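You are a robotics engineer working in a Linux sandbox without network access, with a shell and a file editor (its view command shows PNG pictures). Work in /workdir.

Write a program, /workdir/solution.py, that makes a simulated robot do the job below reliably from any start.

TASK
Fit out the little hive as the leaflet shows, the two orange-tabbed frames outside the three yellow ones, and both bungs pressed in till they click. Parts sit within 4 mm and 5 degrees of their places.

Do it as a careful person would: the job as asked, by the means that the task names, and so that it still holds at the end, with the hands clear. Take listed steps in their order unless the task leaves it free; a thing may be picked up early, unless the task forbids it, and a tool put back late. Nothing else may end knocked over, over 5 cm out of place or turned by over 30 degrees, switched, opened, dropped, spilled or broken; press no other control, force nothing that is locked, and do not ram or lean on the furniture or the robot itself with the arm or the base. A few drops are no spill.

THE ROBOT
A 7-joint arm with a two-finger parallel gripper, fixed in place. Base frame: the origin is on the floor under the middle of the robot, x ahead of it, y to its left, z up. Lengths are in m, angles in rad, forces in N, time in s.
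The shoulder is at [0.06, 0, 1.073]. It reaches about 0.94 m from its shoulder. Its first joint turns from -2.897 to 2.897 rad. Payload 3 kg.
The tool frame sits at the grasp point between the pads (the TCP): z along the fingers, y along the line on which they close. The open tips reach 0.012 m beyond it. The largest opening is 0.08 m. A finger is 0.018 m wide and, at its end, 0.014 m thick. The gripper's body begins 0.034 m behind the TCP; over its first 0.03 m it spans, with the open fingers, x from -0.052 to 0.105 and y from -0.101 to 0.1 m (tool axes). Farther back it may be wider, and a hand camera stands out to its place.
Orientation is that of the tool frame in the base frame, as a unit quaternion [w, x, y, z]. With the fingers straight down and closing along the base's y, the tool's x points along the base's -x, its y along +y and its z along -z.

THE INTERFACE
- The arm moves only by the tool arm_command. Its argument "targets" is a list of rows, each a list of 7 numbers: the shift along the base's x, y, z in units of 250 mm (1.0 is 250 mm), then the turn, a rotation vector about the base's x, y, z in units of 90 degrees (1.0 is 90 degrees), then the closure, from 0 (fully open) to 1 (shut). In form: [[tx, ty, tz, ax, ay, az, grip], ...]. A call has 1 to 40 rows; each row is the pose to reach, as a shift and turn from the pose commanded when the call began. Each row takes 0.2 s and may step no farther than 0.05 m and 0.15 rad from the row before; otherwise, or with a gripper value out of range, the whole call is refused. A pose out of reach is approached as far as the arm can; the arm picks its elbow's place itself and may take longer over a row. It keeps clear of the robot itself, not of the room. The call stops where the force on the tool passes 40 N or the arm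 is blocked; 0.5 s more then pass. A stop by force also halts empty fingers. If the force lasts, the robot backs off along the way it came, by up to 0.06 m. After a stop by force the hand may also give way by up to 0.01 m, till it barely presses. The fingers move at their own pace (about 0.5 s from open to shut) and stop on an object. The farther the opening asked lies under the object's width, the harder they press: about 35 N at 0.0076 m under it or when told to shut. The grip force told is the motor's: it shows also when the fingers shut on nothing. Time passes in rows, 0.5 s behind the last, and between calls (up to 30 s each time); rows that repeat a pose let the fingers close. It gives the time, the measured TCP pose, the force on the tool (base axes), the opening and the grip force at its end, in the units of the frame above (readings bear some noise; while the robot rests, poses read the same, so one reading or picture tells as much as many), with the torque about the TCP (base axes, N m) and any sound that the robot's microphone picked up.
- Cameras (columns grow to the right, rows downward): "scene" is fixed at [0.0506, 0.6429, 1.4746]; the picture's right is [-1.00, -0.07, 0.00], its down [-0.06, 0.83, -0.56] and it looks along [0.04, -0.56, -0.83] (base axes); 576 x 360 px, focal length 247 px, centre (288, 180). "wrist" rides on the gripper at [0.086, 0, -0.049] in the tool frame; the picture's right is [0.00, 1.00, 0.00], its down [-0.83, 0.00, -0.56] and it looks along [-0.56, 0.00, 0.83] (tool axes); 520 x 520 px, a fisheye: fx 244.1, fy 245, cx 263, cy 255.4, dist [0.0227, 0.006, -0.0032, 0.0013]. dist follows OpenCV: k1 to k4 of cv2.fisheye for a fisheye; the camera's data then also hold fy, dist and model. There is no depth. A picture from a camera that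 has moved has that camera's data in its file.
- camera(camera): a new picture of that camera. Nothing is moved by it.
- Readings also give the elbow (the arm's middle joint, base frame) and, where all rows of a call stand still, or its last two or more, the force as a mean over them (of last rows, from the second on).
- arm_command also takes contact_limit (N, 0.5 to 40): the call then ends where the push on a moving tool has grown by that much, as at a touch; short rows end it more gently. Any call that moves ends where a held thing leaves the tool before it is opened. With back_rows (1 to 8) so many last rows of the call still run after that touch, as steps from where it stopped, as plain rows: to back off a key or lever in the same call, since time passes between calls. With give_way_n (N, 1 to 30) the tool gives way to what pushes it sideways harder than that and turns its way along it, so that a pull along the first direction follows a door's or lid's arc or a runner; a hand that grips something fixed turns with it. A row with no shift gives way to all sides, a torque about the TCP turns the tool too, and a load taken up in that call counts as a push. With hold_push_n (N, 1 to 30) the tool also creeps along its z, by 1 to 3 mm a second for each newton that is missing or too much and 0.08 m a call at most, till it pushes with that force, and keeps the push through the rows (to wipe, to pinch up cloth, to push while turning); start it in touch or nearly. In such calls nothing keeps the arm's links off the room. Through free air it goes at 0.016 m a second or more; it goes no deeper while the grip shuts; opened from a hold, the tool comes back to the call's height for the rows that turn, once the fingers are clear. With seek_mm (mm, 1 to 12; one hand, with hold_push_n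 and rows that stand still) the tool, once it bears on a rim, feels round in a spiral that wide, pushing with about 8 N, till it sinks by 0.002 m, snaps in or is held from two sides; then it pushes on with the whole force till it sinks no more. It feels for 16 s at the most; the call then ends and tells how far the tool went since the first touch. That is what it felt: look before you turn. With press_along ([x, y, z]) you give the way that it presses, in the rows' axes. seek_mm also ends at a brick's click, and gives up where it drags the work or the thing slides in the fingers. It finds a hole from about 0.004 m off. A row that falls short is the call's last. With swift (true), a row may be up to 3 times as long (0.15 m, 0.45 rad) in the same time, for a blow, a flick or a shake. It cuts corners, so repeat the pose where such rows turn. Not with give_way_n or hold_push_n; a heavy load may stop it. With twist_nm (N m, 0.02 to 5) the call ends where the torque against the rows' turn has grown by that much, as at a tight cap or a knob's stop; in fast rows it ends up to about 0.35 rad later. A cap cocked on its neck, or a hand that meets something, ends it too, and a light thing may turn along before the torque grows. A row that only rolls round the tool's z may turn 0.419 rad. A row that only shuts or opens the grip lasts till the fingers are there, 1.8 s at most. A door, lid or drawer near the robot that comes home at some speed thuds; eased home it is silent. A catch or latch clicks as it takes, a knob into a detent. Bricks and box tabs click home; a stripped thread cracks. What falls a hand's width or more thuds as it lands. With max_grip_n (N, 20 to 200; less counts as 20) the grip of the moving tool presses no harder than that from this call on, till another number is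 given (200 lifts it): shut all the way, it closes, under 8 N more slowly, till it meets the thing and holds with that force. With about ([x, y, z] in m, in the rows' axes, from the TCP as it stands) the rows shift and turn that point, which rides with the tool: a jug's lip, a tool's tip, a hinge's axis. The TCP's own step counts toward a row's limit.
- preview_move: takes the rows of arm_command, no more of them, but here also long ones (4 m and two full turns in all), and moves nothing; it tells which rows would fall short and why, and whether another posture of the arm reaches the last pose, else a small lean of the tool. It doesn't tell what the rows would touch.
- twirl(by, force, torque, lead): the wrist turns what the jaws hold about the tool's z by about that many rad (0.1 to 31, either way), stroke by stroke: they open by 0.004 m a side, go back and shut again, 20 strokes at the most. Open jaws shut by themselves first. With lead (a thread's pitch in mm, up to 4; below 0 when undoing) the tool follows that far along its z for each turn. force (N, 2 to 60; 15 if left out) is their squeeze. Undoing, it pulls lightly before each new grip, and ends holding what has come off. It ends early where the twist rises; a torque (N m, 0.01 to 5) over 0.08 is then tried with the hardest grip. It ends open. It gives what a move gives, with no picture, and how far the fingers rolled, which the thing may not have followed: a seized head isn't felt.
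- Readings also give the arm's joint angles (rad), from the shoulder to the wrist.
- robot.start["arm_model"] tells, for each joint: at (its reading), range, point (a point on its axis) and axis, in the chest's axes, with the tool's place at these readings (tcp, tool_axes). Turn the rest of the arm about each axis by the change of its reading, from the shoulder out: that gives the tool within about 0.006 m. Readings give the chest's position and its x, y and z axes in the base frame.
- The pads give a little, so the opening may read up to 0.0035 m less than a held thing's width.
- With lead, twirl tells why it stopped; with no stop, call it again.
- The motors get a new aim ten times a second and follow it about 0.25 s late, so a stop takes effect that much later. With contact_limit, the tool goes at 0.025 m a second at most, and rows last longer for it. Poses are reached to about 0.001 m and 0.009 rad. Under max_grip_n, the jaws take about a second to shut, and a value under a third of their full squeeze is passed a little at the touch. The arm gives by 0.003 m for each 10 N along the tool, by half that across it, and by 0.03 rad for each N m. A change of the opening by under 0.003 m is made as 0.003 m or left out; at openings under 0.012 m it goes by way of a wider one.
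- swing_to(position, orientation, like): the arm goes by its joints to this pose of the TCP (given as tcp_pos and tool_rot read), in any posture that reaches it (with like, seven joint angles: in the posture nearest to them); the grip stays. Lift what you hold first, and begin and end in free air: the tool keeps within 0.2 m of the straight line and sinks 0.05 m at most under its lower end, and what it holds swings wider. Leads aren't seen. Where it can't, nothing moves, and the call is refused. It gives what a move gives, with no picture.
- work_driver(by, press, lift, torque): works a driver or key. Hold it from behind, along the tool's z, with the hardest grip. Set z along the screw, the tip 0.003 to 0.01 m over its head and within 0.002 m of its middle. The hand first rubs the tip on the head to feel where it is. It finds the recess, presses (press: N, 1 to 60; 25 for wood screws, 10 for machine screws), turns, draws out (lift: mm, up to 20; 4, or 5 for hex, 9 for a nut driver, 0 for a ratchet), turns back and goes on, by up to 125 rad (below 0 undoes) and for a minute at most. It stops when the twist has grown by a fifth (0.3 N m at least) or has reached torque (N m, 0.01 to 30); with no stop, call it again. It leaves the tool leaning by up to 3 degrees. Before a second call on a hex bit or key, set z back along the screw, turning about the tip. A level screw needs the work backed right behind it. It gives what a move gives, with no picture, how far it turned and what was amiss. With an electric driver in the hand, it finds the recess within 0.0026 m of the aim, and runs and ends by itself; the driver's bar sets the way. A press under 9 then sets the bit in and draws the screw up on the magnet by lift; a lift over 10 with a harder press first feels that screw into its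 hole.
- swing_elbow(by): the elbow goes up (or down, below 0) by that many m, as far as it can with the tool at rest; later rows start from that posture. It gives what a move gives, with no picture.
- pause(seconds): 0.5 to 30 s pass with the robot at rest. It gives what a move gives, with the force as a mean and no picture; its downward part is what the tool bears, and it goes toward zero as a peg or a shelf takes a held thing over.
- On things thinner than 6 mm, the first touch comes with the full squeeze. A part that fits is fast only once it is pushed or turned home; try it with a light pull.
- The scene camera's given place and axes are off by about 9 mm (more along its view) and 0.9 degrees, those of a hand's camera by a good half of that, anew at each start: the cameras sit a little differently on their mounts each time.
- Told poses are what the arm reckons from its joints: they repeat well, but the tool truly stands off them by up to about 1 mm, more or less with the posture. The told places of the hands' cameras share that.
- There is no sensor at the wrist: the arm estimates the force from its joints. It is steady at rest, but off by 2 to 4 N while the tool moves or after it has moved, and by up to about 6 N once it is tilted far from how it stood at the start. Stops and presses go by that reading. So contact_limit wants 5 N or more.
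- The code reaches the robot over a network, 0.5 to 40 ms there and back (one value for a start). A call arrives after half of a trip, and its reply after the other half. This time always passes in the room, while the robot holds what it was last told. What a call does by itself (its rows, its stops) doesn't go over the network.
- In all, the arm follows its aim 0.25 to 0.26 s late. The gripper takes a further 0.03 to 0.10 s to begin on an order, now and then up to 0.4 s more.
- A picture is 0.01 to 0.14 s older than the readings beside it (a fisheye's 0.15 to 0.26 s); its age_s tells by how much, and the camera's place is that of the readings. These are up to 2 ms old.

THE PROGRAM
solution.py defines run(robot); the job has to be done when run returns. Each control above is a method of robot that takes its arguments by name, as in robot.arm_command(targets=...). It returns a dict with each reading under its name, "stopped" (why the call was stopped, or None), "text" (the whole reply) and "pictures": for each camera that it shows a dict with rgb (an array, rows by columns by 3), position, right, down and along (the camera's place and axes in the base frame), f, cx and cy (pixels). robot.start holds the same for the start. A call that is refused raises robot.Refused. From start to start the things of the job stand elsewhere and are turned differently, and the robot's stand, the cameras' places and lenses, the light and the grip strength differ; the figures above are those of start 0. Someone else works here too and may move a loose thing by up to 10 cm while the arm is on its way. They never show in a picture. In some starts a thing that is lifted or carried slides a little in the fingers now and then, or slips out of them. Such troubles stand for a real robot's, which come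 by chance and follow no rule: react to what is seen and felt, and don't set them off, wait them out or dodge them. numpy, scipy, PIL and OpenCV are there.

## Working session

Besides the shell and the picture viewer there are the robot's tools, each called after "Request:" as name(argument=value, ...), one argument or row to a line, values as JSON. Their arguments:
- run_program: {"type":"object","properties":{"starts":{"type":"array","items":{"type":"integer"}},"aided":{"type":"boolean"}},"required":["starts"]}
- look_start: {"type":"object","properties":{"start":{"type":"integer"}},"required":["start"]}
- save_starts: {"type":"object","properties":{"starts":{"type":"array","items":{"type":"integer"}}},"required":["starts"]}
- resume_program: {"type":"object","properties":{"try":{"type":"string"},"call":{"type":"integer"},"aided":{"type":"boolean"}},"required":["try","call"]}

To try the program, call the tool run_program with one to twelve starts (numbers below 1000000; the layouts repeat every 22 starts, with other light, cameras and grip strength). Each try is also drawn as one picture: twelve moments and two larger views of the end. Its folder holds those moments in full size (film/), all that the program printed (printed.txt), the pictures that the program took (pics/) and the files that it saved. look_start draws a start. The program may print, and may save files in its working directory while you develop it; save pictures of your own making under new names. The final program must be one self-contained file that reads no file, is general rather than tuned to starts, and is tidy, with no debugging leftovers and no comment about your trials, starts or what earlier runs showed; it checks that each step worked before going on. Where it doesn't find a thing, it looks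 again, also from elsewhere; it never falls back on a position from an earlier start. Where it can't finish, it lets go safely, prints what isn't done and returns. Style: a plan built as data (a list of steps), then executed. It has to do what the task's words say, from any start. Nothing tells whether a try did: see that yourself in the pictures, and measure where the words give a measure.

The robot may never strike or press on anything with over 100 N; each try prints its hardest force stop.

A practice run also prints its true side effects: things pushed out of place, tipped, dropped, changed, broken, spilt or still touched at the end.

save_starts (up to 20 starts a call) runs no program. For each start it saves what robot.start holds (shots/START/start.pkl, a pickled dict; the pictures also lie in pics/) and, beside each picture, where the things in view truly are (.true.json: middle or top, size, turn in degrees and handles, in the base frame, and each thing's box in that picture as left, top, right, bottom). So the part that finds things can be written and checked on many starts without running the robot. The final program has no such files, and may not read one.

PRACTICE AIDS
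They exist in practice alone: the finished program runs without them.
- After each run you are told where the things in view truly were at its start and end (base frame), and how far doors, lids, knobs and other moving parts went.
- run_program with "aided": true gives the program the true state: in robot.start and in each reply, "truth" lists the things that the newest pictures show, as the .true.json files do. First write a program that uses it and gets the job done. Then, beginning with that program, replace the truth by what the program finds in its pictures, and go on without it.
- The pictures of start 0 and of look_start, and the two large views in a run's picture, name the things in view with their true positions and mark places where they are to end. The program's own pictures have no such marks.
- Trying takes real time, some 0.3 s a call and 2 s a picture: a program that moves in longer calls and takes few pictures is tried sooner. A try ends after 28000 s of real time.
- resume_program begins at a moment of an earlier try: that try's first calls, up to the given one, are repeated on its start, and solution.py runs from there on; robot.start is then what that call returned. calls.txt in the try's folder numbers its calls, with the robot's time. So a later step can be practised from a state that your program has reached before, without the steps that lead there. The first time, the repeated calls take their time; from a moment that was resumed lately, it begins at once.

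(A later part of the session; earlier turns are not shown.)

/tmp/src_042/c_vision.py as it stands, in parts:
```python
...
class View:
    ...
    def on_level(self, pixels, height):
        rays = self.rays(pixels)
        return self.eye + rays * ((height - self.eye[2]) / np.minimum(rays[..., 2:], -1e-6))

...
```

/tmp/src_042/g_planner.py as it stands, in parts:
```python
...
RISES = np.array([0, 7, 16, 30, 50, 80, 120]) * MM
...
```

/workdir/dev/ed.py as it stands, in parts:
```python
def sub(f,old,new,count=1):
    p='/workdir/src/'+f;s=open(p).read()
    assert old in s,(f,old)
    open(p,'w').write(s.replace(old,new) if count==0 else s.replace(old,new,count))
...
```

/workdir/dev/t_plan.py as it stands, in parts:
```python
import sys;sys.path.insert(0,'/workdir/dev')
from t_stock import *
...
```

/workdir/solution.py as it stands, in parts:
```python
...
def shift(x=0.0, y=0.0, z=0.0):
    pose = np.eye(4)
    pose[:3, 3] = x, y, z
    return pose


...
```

```bash
cd /workdir && grep -n "on_level" src/*.py dev/*.py; grep -n "solid" src/*.py | head -30; sed -n 1797p solution.py; cat src/a_geometry.py src/b_models.py
```

```text
src/c_vision.py:44:    def on_level(self, pixels, height):
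src/d_search.py:196:        self.solid = np.tile(zs < table - 2 * MM, (len(xs), len(ys), 1))
src/d_search.py:200:            for x, solid in zip(xs[i], self.solid[i, j, k]):
src/d_search.py:202:                solid |= shape.distance(apply(inv(pose), cells)) < -1.5 * MM
src/d_search.py:203:        self.air = distance_transform_cdt(~self.solid).astype(np.uint8)
src/d_search.py:225:        inside = self.solid[self.cell(points)] @ weights
src/d_search.py:230:        cells = np.clip((points - self.bounds[0]) / self.CELL + 0.5, 0, np.array(self.solid.shape) - 1)
src/d_search.py:240:        spots = self.bounds[0] + np.argwhere(~self.solid[::2, ::2]) * (2, 2, 1) * self.CELL
            parts = [(shape, shift(*(way * far)) @ pose) for shape, pose in [(thing.shape, thing.pose), *hand] for far in RISES[1:]]
"""Fit out the little hive as its leaflet shows.

The hand camera is calibrated on the spot, and every thing is found by fitting
a model of its edges to the pictures.  Grips are chosen by checking reach and
clearance against those models.  The job itself is the list PLAN near the end.
"""
import copy
import itertools
from dataclasses import dataclass, field, replace
from functools import cached_property

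import cv2
import numpy as np
from numpy.linalg import inv
from scipy.ndimage import distance_transform_cdt, gaussian_filter
from scipy.optimize import least_squares
from scipy.spatial import ConvexHull, cKDTree
from scipy.spatial.distance import cdist
from scipy.spatial.transform import Rotation

MM = 0.001
DEG = np.pi / 180
def log(*a): print(*[np.round(np.array(x, float), 2).tolist() if isinstance(x, (float, np.floating, np.ndarray)) else x for x in a], file=open("log.txt", "a"), flush=True) #DEV
def off(a, b): return np.r_[(inv(a) @ b)[:3, 3] / MM, rotvec(inv(a) @ b) / DEG].round(1) #DEV


# ---------------------------------------------------------------- poses

def shift(x=0.0, y=0.0, z=0.0):
    pose = np.eye(4)
    pose[:3, 3] = x, y, z
    return pose


def at(x, y, z):
    """A shift given in mm."""
    return shift(x * MM, y * MM, z * MM)


def turn(x=0.0, y=0.0, z=0.0):
    """The pose that turns by this rotation vector."""
    pose = np.eye(4)
    pose[:3, :3] = cv2.Rodrigues(np.array([x, y, z], float))[0]
    return pose


def apply(pose, points):
    return points @ pose[:3, :3].T + pose[:3, 3]


def apply_each(poses, points):
    return points @ poses[:, :3, :3].transpose(0, 2, 1) + poses[:, None, :3, 3]


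def rotvec(pose):
    return Rotation.from_matrix(pose[:3, :3]).as_rotvec()


def heading(pose, axis=0):
    return np.arctan2(pose[1, axis], pose[0, axis])


def wrap(angle):
    return (angle + np.pi) % (2 * np.pi) - np.pi


def unit(vectors):
    return vectors / (np.linalg.norm(vectors, axis=-1, keepdims=True) + 1e-12)


def turned_up(pose, up, about):
    """The pose, turned about a point of its own frame till a direction of that frame points straight up."""
    now, point = pose[:3, :3] @ up, apply(pose, about)
    axis = np.cross(now, (0, 0, 1))
    return shift(*point) @ turn(*(unit(axis) * np.arctan2(np.linalg.norm(axis), now[2]))) @ shift(*-point) @ pose


def poses_between(a, b, count):
    """So many poses on the straight way from one to the other, both ends included."""
    way, twist = (b - a)[:3, 3], rotvec(b @ inv(a))
    return [shift(*(a[:3, 3] + t * way)) @ turn(*(t * twist)) @ shift(*-a[:3, 3]) @ a for t in np.linspace(0, 1, count)]


def apart(a, b):
    """Distance and angle between two poses."""
    return np.linalg.norm(a[:3, 3] - b[:3, 3]), np.linalg.norm(rotvec(inv(a) @ b))


# ---------------------------------------------------------------- shapes

def box(colour, x, y, z):
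    """A convex piece.  Sizes are in mm; a single number is a half width."""
    spans = [(-s, s) if np.isscalar(s) else s for s in (x, y, z)]
    return colour, np.array(list(itertools.product(*spans)), float)


def prism(colour, axis, span, outline):
    """An outline in the other two axes, drawn out along one axis."""
    return colour, np.array([np.insert(np.array(p, float), axis, s) for s in span for p in outline])


def rod(colour, *rings, x=0.0):
    """A round piece, given by its rings (radius, z)."""
    return colour, np.array([(x + r * np.cos(a), r * np.sin(a), z) for r, z in rings for a in np.arange(24) * 15 * DEG])


def mirrored(axis, *pieces):
    sign = np.where(np.arange(3) == axis, -1, 1)
    return [*pieces, *[(colour, corners * sign) for colour, corners in pieces]]


class Shape:
    """A rigid thing made of convex pieces, with points along its edges and on its faces."""

    def __init__(self, pieces, pitch=3.0):
        self.colours = np.array([colour for colour, _ in pieces])
        self.pieces = [corners * MM for _, corners in pieces]
        self.corners = np.vstack(self.pieces)
        self.low, self.high = self.corners.min(0), self.corners.max(0)
        self.middle = (self.low + self.high) / 2
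        self.radius = np.linalg.norm(self.corners - self.middle, axis=1).max()
        hulls = [ConvexHull(corners) for corners in self.pieces]
        planes = [np.unique(hull.equations.round(7), axis=0) for hull in hulls]
        self.planes = np.vstack(planes)
        self.first = np.cumsum([0] + [len(p) for p in planes[:-1]])
        self._sample_edges(hulls, pitch * MM)
        self._sample_faces(hulls, pitch * MM)
        self.balance = self.face.mean(0)

    def _sample_edges(self, hulls, pitch):
        rows = []
        for owner, hull in enumerate(hulls):
            for i, j in ((i, j) for i, near in enumerate(hull.neighbors) for j in near if j > i):
                one, two = hull.equations[i, :3], hull.equations[j, :3]
                if one @ two < 0.9999:
                    a, b = hull.points[np.intersect1d(hull.simplices[i], hull.simplices[j])]
                    count = max(1, round(np.linalg.norm(b - a) / pitch))
                    rows += [np.r_[a + (b - a) * (k + 0.5) / count, unit(b - a), one, two, owner]
                             for k in range(count)]
        rows = np.array(rows)
        points, one, two = rows[:, :3], rows[:, 6:9], rows[:, 9:12]
        own = self.colours[rows[:, 12].astype(int)]
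        beyond = [self.colour_at(points + 0.15 * MM * way) for way in (one - two, two - one, one + two)]
        seam = ((beyond[0] == own) & (beyond[1] == "") | (beyond[1] == own) & (beyond[0] == "")) & (beyond[2] == "")
        buried = (beyond[0] != "") & (beyond[1] != "") & (beyond[2] != "")
        keep = ~seam & ~buried
        self.edge, self.tangent, self.one, self.two = points[keep], rows[keep, 3:6], one[keep], two[keep]
        self.smooth = (self.one * self.two).sum(1) > 0.95
        self.outline = np.vstack([self.corners, self.edge])

    def _sample_faces(self, hulls, pitch):
        random = np.random.default_rng(0)
        points, normals, colours = [], [], []
        for colour, hull in zip(self.colours, hulls):
            for (a, b, c), plane in zip(hull.points[hull.simplices], hull.equations):
                area = np.linalg.norm(np.cross(b - a, c - a)) / 2
                weights = random.dirichlet((1.5, 1.5, 1.5), int(area / (1.6 * pitch) ** 2 + random.random()))
                points += list(weights @ (a, b, c))
                normals += [plane[:3]] * len(weights)
                colours += [colour] * len(weights)
        points, normals = np.array(points), np.array(normals)
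        keep = self.distance(points + 0.15 * MM * normals) > 0
        self.face, self.normal, self.face_colour = points[keep], normals[keep], np.array(colours)[keep]

    def _gaps(self, points):
        return np.maximum.reduceat(points @ self.planes[:, :3].T + self.planes[:, 3], self.first, axis=-1)

    def distance(self, points):
        """How far the points lie outside, at the least; below zero inside."""
        return self._gaps(points).min(-1)

    def colour_at(self, points):
        gaps = self._gaps(points)
        return np.where(gaps.min(1) < 0, self.colours[gaps.argmin(1)], "")

    def first_hit(self, eye, points, grow=-0.05 * MM):
        """The share of the way from the eye to each point that is free of the shape, and the piece that ends it."""
        rays = points - eye
        nearest = np.clip(rays @ (self.middle - eye) / (rays * rays).sum(1), 0, 1)
        close = np.linalg.norm(eye + nearest[:, None] * rays - self.middle, axis=1) < self.radius + grow + MM
        share, piece = np.ones(len(points)), np.zeros(len(points), int)
        if close.any():
            outside = (self.planes[:, :3] @ eye + self.planes[:, 3] - grow).astype(np.float32)
            rate = (rays[close] @ self.planes[:, :3].T + 1e-12).astype(np.float32)
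            crossing = -outside / rate
            enters = np.maximum(np.maximum.reduceat(np.where(rate < 0, crossing, 0), self.first, axis=1), 0)
            leaves = np.minimum.reduceat(np.where(rate > 0, crossing, 1), self.first, axis=1)
            enters[enters >= np.minimum(leaves, 1)] = 1
            share[close], piece[close] = enters.min(1), enters.argmin(1)
        return share, piece

    def hides(self, eye, points, grow=-0.05 * MM):
        """Which of the points can't be seen from the eye."""
        return self.first_hit(eye, points, grow)[0] < 1

    def shows_edges(self, eye):
        """Which of the edge points show as edges from the eye."""
        sight = unit(eye - self.edge)
        one, two = (sight * self.one).sum(1), (sight * self.two).sum(1)
        able = np.where(self.smooth, one * two <= 0, np.maximum(one, two) > 0.02)
        able &= np.abs((sight * self.tangent).sum(1)) < 0.97
        able[able] = ~self.hides(eye, self.edge[able] + 0.5 * MM * sight[able])
        return able


def gap(one, two, enough=15 * MM):
    """The clearance between two placed shapes, as far as it matters; below zero where they overlap."""
    (a, pose_a), (b, pose_b) = one, two
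    least = enough
    if np.linalg.norm(apply(pose_a, a.middle) - apply(pose_b, b.middle)) < a.radius + b.radius + enough:
        b_in_a = inv(pose_a) @ pose_b
        corners = apply(b_in_a, b.corners)
        if (corners.min(0) < a.high + enough).all() and (corners.max(0) > a.low - enough).all():
            for shape, points in ((a, apply(b_in_a, b.outline)), (b, apply(inv(b_in_a), a.corners))):
                points = points[((points > shape.low - enough) & (points < shape.high + enough)).all(1)]
                least = min(least, shape.distance(points).min(initial=enough))
    return least


def clearance(parts, others):
    return min([gap(part, other) for part in parts for other in others], default=1.0)


# ---------------------------------------------------------------- the hand and the kit

PALM = Shape([
    ("hand", np.array([(a * x, b * y, z) for x, y, z in ((18, 96, -34), (22, 101, -42), (32, 101, -106))
                       for a in (-1, 1) for b in (-1, 1)], float)),
    box("hand", (-53, -20), 18, (-82, -45.5)),
    prism("hand", 1, (-14, 14), [(86, -47), (106, -59), (122, -80), (104, -92), (28, -106), (25, -90)]),
    prism("hand", 2, (-150, -106), [(-48, 48), (20, 102), (48, 48), (48, -48), (-50, -85), (-85, -50)]),
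    box("hand", 62, 62, (-270, -150))], pitch=6)
FINGER = Shape([
    box("hand", 9, (0, 14), (-6, 12)),
    prism("hand", 0, (-10.5, 10.5), [(3, -6), (14, -6), (26, -22), (26, -34), (3, -34)])], pitch=3)

SPACERS = ((-110, -104), (-82, -75), (-53, -46), (-24, -17), (5, 12), (34, 41), (55, 60), (106, 110))
FRONT_PIECES = [box("wood", 45, (-102, -70), (2, 14)), box("white", (-93, -67), (-70.5, -70), (52, 80))]
HIVE_FRONT = Shape(FRONT_PIECES)
HIVE_BLOCK = Shape([box("blue", 123, 69, (0, 130))], pitch=20)
HIVE = Shape([
    box("wood", 124, 70, (0, 14)), *FRONT_PIECES,
    *mirrored(0, box("blue", (118, 124), 70, (14, 131)), box("wood", (110, 118), 64, (14, 122)),
              box("metal", (26.5, 33), (-75.5, -70), (14, 50)),
              box("metal", (20, 33), (-78.5, -75.5), (14, 46))),
    *mirrored(1, box("blue", 118, (64, 70), (14, 131)), box("wood", 110, (59, 64), (14, 122)),
              box("wood", 110, (50, 59), (14, 96)),
              *[prism("wood", 1, (50, 59), [(a, 96), (a, 101), ((a + b) / 2, 105.5), (b, 101), (b, 96)])
                for a, b in SPACERS])], pitch=4)
SLOTS = (-93, -64, -35, -6, 23, 47.5, 83)


def frame_shape(tab, wax, thickness):
    return Shape([box("wood", 10, 58, (69.3, 79.7)), box(tab, 4.5, 15, (79.7, 94)),
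                  *mirrored(1, box("wood", 7, (39, 45), (0, 69.3))), box("wood", 4.6, 39, (0, 6)),
                  box(wax, thickness / 2, 39, (6, 69.3))])


GRID = Shape([box("grey", 6, 58, (75.3, 85.7)), box("grey", 4.5, 15, (85.7, 100)), box("stripes", 1.5, 47, (0, 75.3))])
FEEDER = Shape([
    box("green", 19, 44, (0, 3)),
    *mirrored(0, box("green", (19, 21.8), 47, (0, 37.5))),
    *mirrored(1, box("green", 19, (44, 47), (0, 37.5)), box("green", 21.8, (47, 58), (27, 37.5)),
              box("green", 11.8, (44, 50), (37.5, 52)))])
FLOAT = Shape([box("cork", 16.2, 41.5, (0, 12)), rod("cork", (6, 10), (6, 44), (4, 46))], pitch=2.5)
GATE = Shape([
    box("gold", 25.3, (-4, 0), (10, 50)),
    *[box("gold", (x - 2.5, x + 2.5), (-4, 0), (0.7, 10)) for x in (-23, -11.5, 0, 11.5, 23)],
    box("gold", 7.5, (-24, -4), (36, 50)), box("gold", 7.5, (-24, -14), (50, 66))], pitch=2)
CROWN = Shape([box("pine", 117, 63, (0, 8)), rod("cork", (12, 6), (12, 26), (8.5, 29)),
               *[rod("hole", (11, 7.9), (11, 8.1), x=x) for x in (-70, 70)]], pitch=4)
BUNG = Shape([rod("cork", (8.8, 0), (10.3, 2), (10.3, 7)),
              rod("red", (15, 7), (15, 19.5), (14.7, 20.7), (14.1, 21.8), (13, 23))], pitch=2)
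ROOF = Shape([
    *mirrored(0, box("blue", (126, 131), 76.5, (0, 30))), *mirrored(1, box("blue", 126, (71.5, 76.5), (0, 30))),
    prism("blue", 0, (-131, 131), [(-76.5, 30), (76.5, 30), (0, 51)]),
    *mirrored(1, prism("slate", 0, (-135, 135), [(0, 51.3), (0, 54.3), (84, 32.5), (84, 29.5)]),
              prism("cork", 0, (-60, 60), [(0, 54.3), (0, 74), (7.7, 74), (7.7, 52.3)]))], pitch=3)
RACK = Shape([
    *mirrored(1, box("dark", 65, (120, 130), (0, 80))),
    *mirrored(0, box("dark", (51, 65), 120, (62, 80)), box("dark", (60, 65), 118, (80, 85.5)),
              *[box("dark", (51, 60), (y - 4, y + 4), (80, 85.5)) for y in range(-114, 115, 38)])], pitch=4)
HOLDER = Shape([box("dark", 16, 35, (0, 6)), *mirrored(0, box("dark", (2.75, 12), 35, (6, 26)))], pitch=2.5)


def hand_parts(tool, opening):
    return [(PALM, tool), (FINGER, tool @ shift(y=opening / 2)),
            (FINGER, tool @ turn(z=np.pi) @ shift(y=opening / 2))]


def grounded(shape, pose, level=0.0):
    """The pose, raised or lowered till the shape's lowest corner is on the level."""
    return shift(z=level - apply(pose, shape.corners)[:, 2].min()) @ pose


def resting(shape, x=0, y=0):
    """The pose in which the shape, turned by so many degrees, lies on the level z = 0 with its middle over the origin."""
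    pose = turn(x * DEG, y * DEG)
    return grounded(shape, shift(*-apply(pose, shape.middle)) @ pose)


@dataclass(eq=False)
class Grip:
    """Where the tool is in a thing's frame, how wide the thing is there, and how little the grip is liked.

    A grip that isn't square to the thing's faces will do for dragging only.  With no width, it presses on the top.
    """
    pose: np.ndarray
    width: float
    cost: float
    square: bool = True


def pinch(centre, azimuth, width, cost=0.0, backs=(0, 3), leans=range(-180, 180, 15)):
    """The grips that close on this spot along a level line: from all round that line, camera to either side."""
    line = at(*centre) @ turn(z=(azimuth - 90) * DEG)
    return [Grip(line @ turn(y=np.pi + lean * DEG) @ turn(z=side) @ shift(z=-back * MM), width * MM, cost + 0.06 * back)
            for lean in leans for side in (0, np.pi) for back in backs]


def roof_drags():
    """Grips on the roof's handle, rolled over its farther top edge.  They reach where square grips don't."""
    grips = []
    for x, side, roll, lean in itertools.product((0, -48, 48), (-1, 1), (0, 8, 15, 22, 30), range(-40, 41, 10)):
        bite = 14 - 0.28 * roll
        width = (16 + bite * np.sin(roll * DEG)) / np.cos(roll * DEG)
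        tip = 9 * abs(np.sin(lean * DEG)) + 12 * np.cos(lean * DEG)
        edge = at(x, 8 * side, 74) @ turn(x=side * roll * DEG)
        grips += [Grip(edge @ grip.pose, grip.width, 0.5 + abs(x) / 150 + roll / 15, square=False)
                  for grip in pinch((0, -side * width / 2, tip - bite), 90, width, 0, (0,), (lean,))]
    return grips


def odd_grips(shape, count=7000, most=450):
    """Grips on two opposite sides of any of the shape's pieces, from any side: for a thing that has fallen."""
    random = np.random.default_rng(4)
    pad = np.array([(x, 0, z) for x in np.linspace(-8, 8, 6) for z in np.linspace(-5, 11, 6)]) * MM
    grips = []
    for (colour, corners), axis in itertools.product(zip(shape.colours, shape.pieces), range(3)):
        low, high = corners.min(0), corners.max(0)
        width = high[axis] - low[axis]
        if not 5.5 * MM < width < 70 * MM or colour == "comb":
            continue
        line = np.eye(3)[axis] * random.choice([-1, 1], (count, 1))
        along = unit(np.cross(line, random.normal(size=(count, 3))))
        places = np.where(line, (low + high) / 2, random.uniform(low - 8 * MM, high + 8 * MM, (count, 3)))
        poses = np.tile(np.eye(4), (count, 1, 1))
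        poses[:, :3] = np.stack([np.cross(line, along), line, along, places], -1)
        one, two = (shape.distance(apply_each(poses, pad + (0, side * (width / 2 - MM), 0))) < 0 for side in (-1, 1))
        bites = (one & two).mean(1)
        fingers = np.vstack([apply(pose, finger.outline) for finger, pose in hand_parts(np.eye(4), width + 3 * MM)[1:]])
        fitting = (Grip(pose, width, 2 * max(0.6 - bite, 0) + np.linalg.norm(apply(inv(pose), shape.balance)[::2]) / 0.15)
                   for pose, bite in zip(poses, bites)
                   if bite > 0.2 and shape.distance(apply(pose, fingers)).min() > 0.5 * MM
                   and gap((PALM, pose), (shape, np.eye(4))) > 2 * MM)
        grips += itertools.islice(fitting, most)
    return grips


@dataclass
class Kind:
    """A sort of thing.

    colours: what it is told by.  lies: how it is turned when at rest, the handiest way first.  stowed: how it is kept.
    twins: the turns that leave it looking the same.  long: it shows little of how it lies along the fingers' x.
    """
    shape: Shape
    colours: tuple
    grips: list = field(default_factory=list)
    lies: tuple = ((0, 0),)
    stowed: list = field(default_factory=list)
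    twins: list = field(default_factory=lambda: [np.eye(4), turn(z=np.pi)])
    round: bool = False
    long: bool = False

    @cached_property
    def rests(self):
        return [resting(self.shape, *angles) for angles in self.lies]

    @cached_property
    def all_grips(self):
        return self.grips + [replace(grip, cost=grip.cost + 0.5) for grip in odd_grips(self.shape)]

    @cached_property
    def landings(self):
        """The ways to set it down: (rest, tilted pose from which it drops into that rest, cost)."""
        landings = []
        for (rank, rest), twin in itertools.product(enumerate(self.rests), self.twins):
            if not any(np.allclose((rest @ twin)[2], other[2], atol=0.01) for other, _, _ in landings):
                landings.append((rest @ twin, rest @ twin, 0.2 * rank))
                for axis in np.array([(1, 0), (-1, 0), (0, 1), (0, -1)]) * DEG:
                    tilted = [grounded(self.shape, turn(*(axis * angle)) @ rest @ twin) for angle in range(0, 91, 5)]
                    rising = np.diff([apply(pose, self.shape.balance)[2] for pose in tilted]) > 0
                    safe = int(0.62 * np.argmin(np.r_[rising, False]))
                    landings += [(rest @ twin, tilted[k], 0.2 * rank + 0.3 + 0.1 * k) for k in range(2, safe + 1, 2)]
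        return landings

    def same(self, a, b, distance, angle):
        """Whether two poses are alike, twins aside."""
        if np.linalg.norm(apply(a, self.shape.middle) - apply(b, self.shape.middle)) > distance:
            return False
        if self.round:
            return a[:3, 2] @ b[:3, 2] > np.cos(angle)
        return apart(self.nearest(a, b), b)[1] < angle

    def nearest(self, pose, other):
        """The twin of the pose that is turned most like the other."""
        return max((pose @ twin for twin in self.twins), key=lambda twin: np.trace(twin[:3, :3].T @ other[:3, :3]))


def hanging_kind(shape, colours, lies):
    top = shape.high[2] / MM
    return Kind(shape, colours, pinch((0, 0, top - 1.3), 90, 30), lies, [at(0, 0, 104 - top)])


KINDS = {
    "hive": Kind(HIVE, ("blue",), [g for y in (-64.5, 64.5) for g in pinch((0, y, 120), 90, 11, 0, (0,), (-15, 0, 15))],
                 twins=[np.eye(4)]),
    "rack": Kind(RACK, ("dark",)),
    "holder": Kind(HOLDER, ("dark",)),
    "orange frame": hanging_kind(frame_shape("orange", "comb", 14), ("orange", "wood"), ((0, 0), (0, 87.5))),
    "yellow frame": hanging_kind(frame_shape("yellow", "sheet", 2), ("yellow", "wood"), ((0, 0), (0, 87.5))),
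    "grid": hanging_kind(GRID, ("grey",), ((0, 86.6),)),
    "feeder": Kind(FEEDER, ("green",),
                   pinch((0, 45.5, 51), 0, 24) + pinch((0, -45.5, 51), 0, 24) + pinch((0, 0, 28), 0, 44),
                   ((0, 0), (0, 90))),
    "float": Kind(FLOAT, ("cork",),
                  [g for azimuth in (0, 45, 90, 135) for g in pinch((0, 0, 39), azimuth, 12, 0.2 * (azimuth != 90), (0, 4, 9))],
                  ((0, 0), (0, 90), (0, 109))),
    "gate": Kind(GATE, ("gold",),
                 pinch((0, -19, 62), 0, 15, 0, (0, 3, 6), range(-60, 100, 5))
                 + pinch((0, -11, 61.5), 0, 15, 0.3, (0,), (-105, -90, -75))
                 + [g for z in (40, 30, 18) for g in pinch((0, -2, z), 0, 51, (40 - z) / 50, (0, 4))]
                 + [Grip(at(0, 0, 25) @ turn(x=-np.pi / 2) @ g.pose, g.width, g.cost) for g in pinch((0, 0, 0), 90, 50, 0.6)],
                 ((90, 0), (61, 0), (-90, 0)), twins=[np.eye(4)]),
    "crown board": Kind(CROWN, ("pine",),
                        [g for azimuth in (0, 45, 90, 135)
                         for g in pinch((0, 0, 22), azimuth, 24, 0.3 * (azimuth != 0), leans=range(-45, 46, 15))]),
    "bung": Kind(BUNG, ("red",),
                 [g for azimuth in range(0, 180, 10) for g in pinch((0, 0, 21.5), azimuth, 30, 0, (0, 2), range(-180, 180, 10))],
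                 ((0, 0), (48.5, 0), (90, 0), (180, 0)), twins=[turn(z=a * DEG) for a in range(0, 360, 40)], round=True),
    "roof": Kind(ROOF, ("slate", "cork"), pinch((0, 0, 68), 90, 16, 0, (0, 2), range(-40, 41, 10)) + roof_drags(),
                 long=True),
}
KNOB_GRIPS = pinch((0, 0, 144), 90, 24, 0, (0,), (-15, 0, 15))
```

```bash
cd /workdir && cat src/h_job.py src/i_plan.py
```

```text
# ---------------------------------------------------------------- doing a step

ATTEMPTS = 14
INSERTIONS = 12
TIDY_MOVES = 5
# What is tried in turn while a part meets something on its way in: shifts (mm) and a turn (degrees) at the seat.
NUDGES = [(0, 0, 0), (0, 0, 0), (0, 1.4, 0), (0, -1.4, 0), (-1.6, 0, 0), (1.6, 0, 0), (0, 0, 0.6), (0, 0, -0.6),
          (2, 2, 0), (-2, -2, 0), (2, -2, 0), (-2, 2, 0)]


def away_from_touch(shape, seat, tipping):
    """A part that meets a rim is tipped up on that side.  The level direction away from there, if the tipping shows."""
    axis = seat[:3, :3] @ rotvec(tipping)
    away = np.array([axis[1], -axis[0], 0])
    return unit(away) if np.ptp(apply(seat, shape.corners) @ away) > 3.6 * MM else None


class Job:
    """Takes, carries and fits the parts, and checks each of these."""

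    def __init__(self, robot, plan):
        self.arm = Arm(robot)
        self.bench = Bench(self.arm)
        self.planner = Planner(self.bench)
        self.plan, self.done, self.tidy_moves = plan, {}, TIDY_MOVES
        self.taken = self.way = self.origin = None

    def todo(self):
        return [step for step in self.plan if step not in self.done]

    def base(self, step):
        return self.bench.named(step.base)[0]

    def do(self, step):
        """Carry out a step, unless earlier ones turn out to want doing again."""
        log("==", step.words, self.arm.reply["time_s"]) #DEV
        if step.covers and not self.review():
            return
        for _ in range(ATTEMPTS):
            thing, way = self.choose(step)
            log("  way", thing.name, way.final, way.drag, lean_of(thing.pose @ way.grip.pose) / DEG, lean_of(way.goal @ way.grip.pose) / DEG, way.grip.width / MM, way.opening / MM, way.goal[:3, 3] / MM, np.arccos(way.goal[2, 2].clip(-1, 1)) / DEG, way.grip in thing.kind.grips) #DEV
            try:
                self.bring(thing, way, step)
            except Trouble as trouble:
                print(f"{step.words}: {trouble}")
                log("  TROUBLE", trouble) #DEV
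                self.recover(thing)
                if thing.name == step.part and not step.press and self.near_seat(thing, step):
                    self.check(thing, step)
            if step in self.done:
                return
        raise Trouble(f"no success in {ATTEMPTS} attempts")

    def choose(self, step):
        """The next thing to move, and how.  If the hive has to move, it had best do so before it is covered."""
        bench, todo = self.bench, self.todo()
        way = self.planner.hive_move(todo if step.covers else [step], todo)
        if way:
            return bench.hive, way
        move = (step.covers or len(todo) == 1) and self.tidy_moves and self.planner.homeward(todo)
        if move:
            self.tidy_moves -= 1
            return move
        for look_again in (False, True):
            loose = [thing for thing in bench.named(step.part) if not thing.fitted]
            if not loose:
                loose = [Thing(step.part, bench.hive.pose)]
                bench.find_again(loose[0])
                bench.things += loose
            elif look_again:
                self.planner.failures.clear()
                thing = self.taken if self.taken in loose else loose[0]
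                bench.find_again(thing)
                self.locate_neighbours(thing)
            ways = [(thing, way) for thing in loose for way in [self.planner.next_move(thing, step)] if way]
            if ways:
                return min(ways, key=lambda pair: (pair[0] is not self.taken, not pair[1].final, pair[1].cost))
        for thing in loose:
            way = self.planner.coaxing(thing)
            if way:
                return thing, way
        raise Trouble(f"there is no way to bring the {step.part} to its place")

    def bring(self, thing, way, step):
        """Move the thing that way, unless a last look shows that the way has to be planned anew."""
        base, measured = self.base(step), way.final and step.blind
        on_top = thing.middle[2] > apply(base.pose, base.shape.high)[2]
        if measured and not (self.measure(base, on_top) and self.measure(thing)):
            return
        if not self.hover(thing, way, 3 * MM if measured else 0):
            return
        if not way.grip.width:
            return self.coax(thing, way)
        self.take(thing, way)
        if way.final:
            self.put_in(thing, way, step)
            if not self.check(thing, step):
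                raise Trouble(f"the {thing.name} does not sit in its place")
        else:
            (self.drag if way.drag else self.put_down)(thing, way)
            self.locate(thing)

    def locate(self, thing):
        if not self.bench.confirm(thing, [self.bench.look_at(thing)]):
            self.bench.find_again(thing)

    def locate_neighbours(self, thing):
        """A thing that fell may have pushed others aside."""
        for other in self.bench.things:
            if other is not thing and other.kind.grips and not other.fitted \
                    and gap((thing.shape, thing.pose), (other.shape, other.pose), 50 * MM) < 50 * MM:
                try:
                    self.locate(other)
                except Trouble as trouble:
                    print(trouble)

    def measure(self, thing, covered=False):
        """Get the thing's pose as exactly as can be.  False if it had to be looked for; a covered thing never is."""
        if self.bench.confirm(thing, self.bench.look_around(thing), 2.5 * MM) or covered:
            return True
        self.bench.find_again(thing)
        return False

    def hover(self, thing, way, slack):
        """Go above the grip, and see whether the thing is still where the way was planned from."""
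        arm, bench, planned = self.arm, self.bench, thing.pose
        arm.asked = way.opening
        over = bench.above(raised(thing.pose @ way.grip.pose, 50 * MM))
        bench.go_to(over)
        if not bench.confirm(thing, [bench.look()], slack=slack):
            self.locate(thing)
        if not thing.kind.same(planned, thing.pose, 8 * MM, 8 * DEG):
            return False
        thing.pose = thing.kind.nearest(thing.pose, planned)
        if apart(arm.tool, over)[0] > 5 * MM:
            bench.go_to(over)
        return True

    def take(self, thing, way):
        arm, bench, grip = self.arm, self.bench, way.grip
        tool = thing.pose @ grip.pose
        self.taken, self.way, self.origin = thing, way, thing.pose
        arm.settle(raised(tool, arm.tool[2, 3] - tool[2, 3]))
        if arm.lower(tool, 25 * MM) > 3 * MM:
            log("   met at", off(tool, arm.tool), arm.reply["force"], arm.reply["wrist_torque"]) #DEV
            self.planner.failures.append(tool)
            raise Trouble(f"the hand met something on its way to the {thing.name}")
        if thing.kind.long and lengthwise(thing.shape, thing.pose, bench.look()) > 9 * MM:
            self.planner.failures.append(tool)
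            raise Trouble(f"the {thing.name} is no longer where it was")
        arm.set_opening(0.0 if grip.square else grip.width - 2.5 * MM)
        log("   grip", arm.opening / MM, arm.reply["grip_force"], off(tool, arm.tool)) #DEV
        if not self.holds() or arm.opening > grip.width + 3 * MM:
            arm.set_opening(way.opening)
            self.planner.failures.append(tool)
            raise Trouble(f"the fingers missed the {thing.name}")
        bench.held, bench.in_hand = thing, inv(grip.pose)
        out = self.planner.way_out(thing, hand_parts(tool, grip.width))
        if out is not None:
            log("   out", out[:3, 3] / MM) #DEV
            arm.feel(out @ arm.tool, 15.0)
            self.must_hold()

    def carry_over(self, goal):
        """Bring the held thing straight above the goal, and look at it there."""
        self.bench.go_to(self.bench.above(raised(goal @ inv(self.bench.in_hand), 20 * MM)))
        self.must_hold()
        return self.bench.look()

    def holds(self):
        return self.arm.opening > max(self.way.grip.width - 5 * MM, 1.2 * MM)

    def must_hold(self):
        if not self.holds():
            raise Trouble(f"the {self.bench.held.name} slipped out of the fingers")

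    def sink(self, goal, gently, beyond):
        """Lower the held thing to the goal, and a little beyond if it isn't borne there.  Returns the height left."""
        arm, tool = self.arm, goal @ inv(self.bench.in_hand)
        arm.settle(raised(tool, arm.tool[2, 3] - tool[2, 3]))
        left = arm.lower(raised(tool, -beyond), gently + beyond) - beyond
        self.must_hold()
        return left

    def release(self):
        """Open as far as there is room, and rise."""
        arm, bench, thing = self.arm, self.bench, self.bench.held
        grip = Grip(inv(bench.in_hand), self.way.grip.width, 0)
        bench.moved(thing, arm.tool @ bench.in_hand)
        bench.held = None
        arm.set_opening(self.planner.opening(thing, thing.pose, grip, MARGINS[1:]) or grip.width + 2.5 * MM)
        arm.move(raised(arm.tool, 25 * MM), 0.01)
        self.rise()

    def rise(self):
        self.arm.move(self.bench.above(self.arm.tool), rest=2)

    def put_down(self, thing, way):
        self.carry_over(way.goal)
        left = self.sink(way.goal, 15 * MM, 1.0 * MM)
        log("   put down", left / MM) #DEV
        if left > 6 * MM:
            raise Trouble(f"something is in the way of the {thing.name}")
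        self.release()
        self.bench.moved(thing, way.rest)

    def drag(self, thing, way):
        arm, start, goal = self.arm, self.arm.tool, way.goal
        tool = goal @ inv(thing.pose) @ start
        distance, angle = apart(start, tool)
        count = int(max(distance / (4.5 * MM), angle / (1.5 * DEG))) + 2
        path = [pose @ inv(thing.pose) @ start for pose in poses_between(thing.pose, goal, count)[1:]]
        arm.run(path + [tool] * 2, contact_limit=22.0)
        log("   dragged", off(tool, arm.tool), arm.reply["force"], arm.opening / MM) #DEV
        self.bench.in_hand = inv(start) @ thing.pose
        self.release()
        level = turned_up(thing.pose, goal[2, :3], thing.shape.middle)
        self.bench.moved(thing, grounded(thing.shape, level, self.bench.table))

    def coax(self, thing, way):
        """Press the shut fingers on the thing, and draw it along."""
        arm, tool = self.arm, thing.pose @ way.grip.pose
        arm.set_opening(0.0)
        arm.settle(raised(tool, arm.tool[2, 3] - tool[2, 3]))
        if arm.lower(raised(tool, -12 * MM), 25 * MM) < 16 * MM:
            log("   coax touch", off(tool, arm.tool), arm.reply["force"]) #DEV
            path = poses_between(arm.tool, way.goal @ inv(thing.pose) @ arm.tool, 37)
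            arm.run([arm.tool] * 3 + path, hold_push_n=12.0 if thing.big else 6.0, press_along=[0, 0, -1])
            log("   coaxed", off(way.goal @ way.grip.pose, arm.tool), arm.reply["force"]) #DEV
        arm.move(raised(arm.tool, 25 * MM), 0.01)
        self.let_go()
        arm.set_opening(0.08)
        self.bench.moved(thing, way.goal)
        self.locate(thing)

    def put_in(self, thing, way, step):
        bench = self.bench
        base = self.base(step)
        seat = inv(base.pose) @ way.goal
        fall = (seat - step.seat)[2, 3]
        self.arm.clicked = False
        nudges, nudge = iter(NUDGES), None
        for _ in range(INSERTIONS):
            before = bench.in_hand
            view = self.carry_over(base.pose @ seat)
            away = None if nudge is None else away_from_touch(thing.shape, seat, inv(before) @ bench.in_hand)
            nudge = np.array(next(nudges), float) if away is None else nudge + 0.9 * away
            if not step.blind and not self.sight(base, view):
                continue
            goal = base.pose @ at(*nudge[:2], 0) @ seat @ turn(z=nudge[2] * DEG)
            hand = hand_parts(goal @ inv(bench.in_hand), way.grip.width - 2 * MM)
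            if not bench.load_shows or bench.room(hand, thing) < -2.5 * MM:
                raise Trouble(f"the {thing.name} has shifted too far in the fingers")
            free = step.entry - fall + 4 * MM
            if step.aside and self.sink(raised(goal, free) @ shift(y=-step.aside), 0, 0) > 3 * MM:
                continue
            left = self.sink(goal, free, 0.0 if fall > MM else 2 * MM)
            log("   left", nudge, left / MM, self.arm.reply["force"], self.arm.reply["wrist_torque"]) #DEV
            if step.blind and left > 3 * MM: keep = bench.in_hand; bench.look(); log("   goal", goal[:3, 3] / MM, heading(goal) / DEG); bench.in_hand = keep #DEV
            if step.press and left < 10 * MM:
                self.arm.press()
                left = (self.arm.tool @ bench.in_hand - goal)[2, 3]
                log("   pressed", left / MM, self.arm.clicked) #DEV
            if left < step.home or step.press and self.arm.clicked:
                return self.release()
        raise Trouble(f"the {thing.name} does not go in")

    def sight(self, base, view):
        """Correct the pose of what takes the part.  False if it had to be looked for."""
        hive = self.bench.hive
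        if any(self.bench.confirm(thing, [view], 3 * MM) for thing in dict.fromkeys([base, hive])):
            return True
        self.bench.find_again(hive)
        return False

    def near_seat(self, thing, step):
        return thing.kind.same(thing.pose, self.base(step).pose @ step.seat, 5 * MM, 6 * DEG)

    def sits(self, thing, step, views):
        """Whether the views show the thing in the step's seat."""
        kind = thing.kind
        seat = kind.nearest(self.base(step).pose @ step.seat, thing.pose)
        spread = np.array([1.5 * DEG, 1.5 * DEG, 1.5 * DEG * (not kind.round), 1.5 * MM, 1.5 * MM, 3 * MM])
        pose, share = fit(kind.shape, seat, views, seat @ shift(*kind.shape.middle), spread, self.bench.screens(thing))
        log("   sits", thing.name, share, off(seat, pose)) #DEV
        sunk = np.clip((seat - pose)[2, 3], 0, 3 * MM)
        thing.pose = seat
        return share > 0.35 and kind.same(raised(pose, sunk), seat, 3.5 * MM, 4.5 * DEG)

    def check(self, thing, step):
        """See that the part sits in its place; if the first look doesn't show that, look from the best place."""
        bench, views = self.bench, []
        thing.pose = thing.kind.nearest(self.base(step).pose @ step.seat, thing.pose)
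        for from_here in (not step.fall, False):
            views.append(bench.look() if from_here else bench.look_at(thing, upright=True, unlike=views))
            if not step.blind:
                bench.confirm(self.base(step), views, 2 * MM)
            if self.sits(thing, step, views):
                self.done[step], thing.fitted = thing, True
                return True
        return False

    def review(self):
        """Before the hive is covered: whether all its parts still sit.  The steps of the others are to do again."""
        bench, count = self.bench, len(self.done)
        views = bench.look_around(bench.hive)
        if not bench.confirm(bench.hive, views):
            bench.find_again(bench.hive)
            views = bench.look_around(bench.hive)
        for step, thing in list(self.done.items()):
            if not self.sits(thing, step, views) and not self.check(thing, step):
                print(f"{step.words}: the {thing.name} has left its place")
                del self.done[step]
                thing.fitted = False
                bench.find_again(thing)
        return len(self.done) == count

    def put_back(self):
        """Lower the held thing to where it was taken, as level as the arm can; else right where it is."""
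        arm, bench = self.arm, self.bench
        tools = poses_between(self.origin @ inv(bench.in_hand), self.origin @ self.way.grip.pose, 6)
        goal = tools[arm.reach.solve(tools)[1].argmax()] @ bench.in_hand
        try:
            self.carry_over(goal)
        except Trouble:
            self.must_hold()
            goal = grounded(bench.held.shape, arm.tool @ bench.in_hand, bench.table)
        self.sink(goal, 0.1, 1.0 * MM)

    def let_go(self):
        """Put back what the hand still holds, and rise with open fingers."""
        arm, bench = self.arm, self.bench
        if bench.held and self.holds() and not self.way.drag:
            try:
                self.put_back()
            except Trouble as trouble:
                print(f"On the way back: {trouble}")
        if bench.held and self.holds():
            self.release()
        elif bench.held:
            bench.moved(bench.held, arm.tool @ bench.in_hand)
            bench.held = None
        self.rise()
        arm.asked = 0.08

    def recover(self, thing):
        """After trouble: free the hand and find out where the thing is now."""
        self.let_go()
        self.bench.find_again(thing, [self.origin] if thing is self.taken else [])

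    def stand_clear(self):
        self.let_go()
        self.arm.move(raised(self.arm.tool, 50 * MM))


# ---------------------------------------------------------------- the job

@dataclass(eq=False)
class Step:
    """One part and its seat in the frame of the thing that takes it.

    entry: how high above its seat the part is free.  blind: the part hides its seat from the camera.
    lean: how far the hand may lean.  aside: how far the part keeps off the wall down to its entry.
    slant: how it leans on its way in.  fall: how far it may slide home by itself.  press: it has to click.
    home: how close to its seat it has to be felt.
    covers: it hides the parts that went in before.  at_need: looser figures, for when there is no way otherwise.
    """
    words: str
    part: str
    base: str
    seat: np.ndarray
    entry: float
    blind: bool = False
    lean: float = 21 * DEG
    aside: float = 0.0
    slant: float = 0.0
    fall: float = 0.0
    home: float = 3 * MM
    press: bool = False
    covers: bool = False
    at_need: dict = field(default_factory=dict)


LEANING = {"lean": 50 * DEG, "fall": 10 * MM}
PLAN = [
    Step("orange frame in slot 1", "orange frame", "hive", at(-93, 0, 26), 82 * MM, at_need=LEANING),
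    Step("orange frame in slot 5", "orange frame", "hive", at(23, 0, 26), 82 * MM, at_need=LEANING),
    Step("yellow frame in slot 2", "yellow frame", "hive", at(-64, 0, 26), 82 * MM, at_need=LEANING),
    Step("yellow frame in slot 3", "yellow frame", "hive", at(-35, 0, 26), 82 * MM, at_need=LEANING),
    Step("yellow frame in slot 4", "yellow frame", "hive", at(-6, 0, 26), 82 * MM, at_need=LEANING),
    Step("grid beside the frames", "grid", "hive", at(47.5, 0, 20), 88 * MM, at_need=LEANING),
    Step("feeder behind the grid", "feeder", "hive", at(82.4, 0, 68), 40 * MM),
    Step("float in the feeder", "float", "feeder", at(0, 0, 4), 38 * MM, home=10 * MM),
    Step("gate in front of the entrance", "gate", "hive", at(0, -70.3, 14), 39 * MM,
         lean=41 * DEG, aside=8 * MM, slant=2.5 * DEG, fall=20 * MM, at_need={"lean": 56 * DEG}),
    Step("crown board on the hive", "crown board", "hive", at(0, 0, 122), 12 * MM, blind=True, covers=True),
    Step("first bung pressed in", "bung", "crown board", at(-70, 0, 1), 10 * MM, press=True),
    Step("second bung pressed in", "bung", "crown board", at(70, 0, 1), 10 * MM, press=True),
    Step("roof on top", "roof", "hive", at(0, 0, 118), 38 * MM, blind=True, lean=41 * DEG),
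]


def run(robot):
    job = Job(robot, PLAN)
    try:
        job.bench.survey()
        for _ in range(2 * len(PLAN)):
            if job.todo():
                import pickle; pickle.dump(dict(things=[(t.name, t.pose, t.fitted) for t in job.bench.things], mount=job.bench.mount, table=job.bench.table, rgb=job.bench.table_rgb, ground=job.bench.ground, time=job.arm.reply["time_s"], asked=job.arm.asked, reach=job.arm.reach.__dict__), open(f"state{PLAN.index(job.todo()[0])}.pkl", "wb")) #DEV
                job.do(job.todo()[0])
    except Trouble as trouble:
        print(f"Stopped: {trouble}.")
    try:
        job.stand_clear()
    except Trouble as trouble:
        print(f"The hand could not stand clear: {trouble}.")
    print(f"Not done: {'; '.join(step.words for step in job.todo())}." if job.todo() else "The hive is fitted out.")
```

```bash
cd /workdir && sed -n 25,60p src/c_vision.py; sed -n 188,204p src/d_search.py; grep -n -B8 -A8 "for far in RISES\[1:\]" src/g_planner.py
```

```text
        return view

    def set_mount(self, mount):
        self.pose = self.told @ shift(*mount[3:]) @ turn(*mount[:3])
        self.eye = self.pose[:3, 3]

    def pixels(self, points):
        local = (points - self.eye) @ self.pose[:3, :3]
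        off = np.hypot(local[..., 0], local[..., 1]) + 1e-12
        angle = np.arctan2(off, local[..., 2])
        return local[..., :2] * (angle * np.polyval(self.bend, angle ** 2) / off)[..., None] * self.focal + self.centre

    def rays(self, pixels):
        flat = (pixels - self.centre) / self.focal
        angle = bent = np.linalg.norm(flat, axis=-1, keepdims=True)
        for _ in range(6):
            angle = bent / np.polyval(self.bend, angle ** 2)
        return np.concatenate([unit(flat) * np.sin(angle), np.cos(angle)], -1) @ self.pose[:3, :3].T

    def on_level(self, pixels, height):
        rays = self.rays(pixels)
        return self.eye + rays * ((height - self.eye[2]) / np.minimum(rays[..., 2:], -1e-6))

    def shows(self, points, others=()):
        """Which points are in the picture and hidden neither by the hand, nor its load, nor the other things."""
        pixels = self.pixels(points)
        size = np.array(self.rgb.shape[1::-1])
        seen = (np.abs(pixels - size / 2) < size / 2 - 6).all(1)
        seen &= np.linalg.norm((pixels - self.centre) / self.focal, axis=1) < 1.1
        _, *fingers = hand_parts(self.tool, self.opening)
        screens = [(*near, 1.5 * MM) for near in fingers + self.load] + [(*other, 0.5 * MM) for other in others]
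        for shape, pose, grow in screens:
            back = inv(pose)
            seen[seen] = ~shape.hides(apply(back, self.eye), apply(back, points[seen]), grow)
        local, eye = apply(inv(self.tool), points), apply(inv(self.tool), self.eye)
        behind = local[:, 2] - eye[2] < (local[:, 0] - eye[0]) * (-32 * MM - eye[2]) / (20 * MM - eye[0])
        self.colours = sorted(set(self.shape.face_colour) & set(TINTS))
        self.clues = [Clues(view, self.colours, known, table, table_rgb) for view in views]
        self.ways = unit(self.random.normal(size=(250, 3)))
        self.exposed = np.array([np.maximum(self.shape.normal @ way, 0)
                                 * ~self.shape.hides(self.shape.middle + 0.3 * way, self.shape.face + 0.5 * MM * way)
                                 for way in self.ways])
        self.outlined = np.array([self.shape.shows_edges(self.shape.middle + 0.3 * way) for way in self.ways])
        xs, ys, zs = axes = [np.arange(low, high, self.CELL) for low, high in bounds.T]
        self.solid = np.tile(zs < table - 2 * MM, (len(xs), len(ys), 1))
        for shape, pose in known:
            corners = apply(pose, shape.corners)
            i, j, k = (slice(*np.searchsorted(axis, (span.min(), span.max()))) for axis, span in zip(axes, corners.T))
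            for x, solid in zip(xs[i], self.solid[i, j, k]):
                cells = np.stack(np.broadcast_arrays(x, ys[j, None], zs[k]), -1)
                solid |= shape.distance(apply(inv(pose), cells)) < -1.5 * MM
        self.air = distance_transform_cdt(~self.solid).astype(np.uint8)

256-            way = self.dragging(thing, spot, [grip for grip, normal in presses.items() if normal @ along < slope])
257-            if way:
258-                return way
259-        return None
260-
261-    def way_out(self, thing, hand):
262-        """The shift that gets the thing, and the hand that holds it, free of its neighbours: None if straight up will do."""
263-        def ease(way):
264:            parts = [(shape, shift(*(way * far)) @ pose) for shape, pose in [(thing.shape, thing.pose), *hand] for far in RISES[1:]]
265-            return min(self.bench.room(parts, thing), 0) + 4 * MM * way[2]
266-        axes = [axis * np.sign(axis[2]) for axis in thing.pose[:3, :3].T if 0.5 < abs(axis[2]) < 0.99]
267-        best = max(axes, key=ease, default=None)
268-        return shift(*(best * 70 * MM)) if axes and ease(best) > ease(np.array([0, 0, 1.0])) else None
269-
270-    def supposing(self, poses):
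271-        """A planner for the bench with some things at other poses."""
272-        bench = copy.copy(self.bench)
```

View /workdir/start0/pics/000_scene.png

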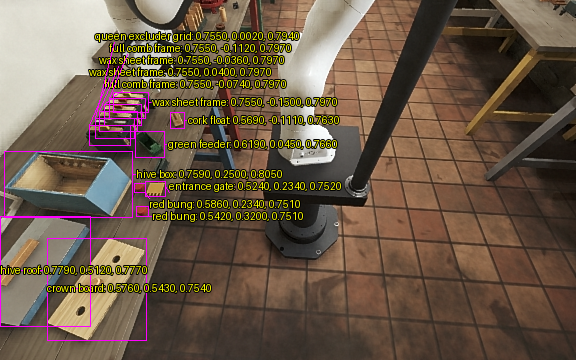

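```bash
cd /workdir && cat > /tmp/e.py <<'E'
import sys; sys.path.insert(0,'/workdir/dev')
from ed import *
sub('c_vision.py','''    def on_level(self, pixels, height):
        rays = self.rays(pixels)
        return self.eye + rays * ((height - self.eye[2]) / np.minimum(rays[..., 2:], -1e-6))

''','')
sub('g_planner.py','''            parts = [(shape, shift(*(way * far)) @ pose) for shape, pose in [(thing.shape, thing.pose), *hand] for far in RISES[1:]]
''','''            moving = [(thing.shape, thing.pose), *hand]
            parts = [(shape, shift(*(way * far)) @ pose) for shape, pose in moving for far in RISES[1:]]
''')
E
python3 /tmp/e.py && python3 dev/build.py final && python3 dev/lint.py; grep -n "#" solution.py | grep -v "# ------" 
```

```text
2275 lines
unused def run
attrs never read []
unused local __init__ solid
sus 712 # log(red/green), log(blue/green) and log(green), each against the table's; then how much they vary.
sus 737 light = np.log(view.image.mean(2) + 8)
sus 740 logs = np.log((view.image / table_rgb + 0.05) / 1.05)
712:# log(red/green), log(blue/green) and log(green), each against the table's; then how much they vary.
891:    # What colours and edges count for a pose, and what overlap and hovering (per m) count against it.
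1187:# Where the tool goes to overlook the bench: x, y, height over the bench, yaw and lean away from the camera.
1879:# What is tried in turn while a part meets something on its way in: shifts (mm) and a turn (degrees) at the seat.
```

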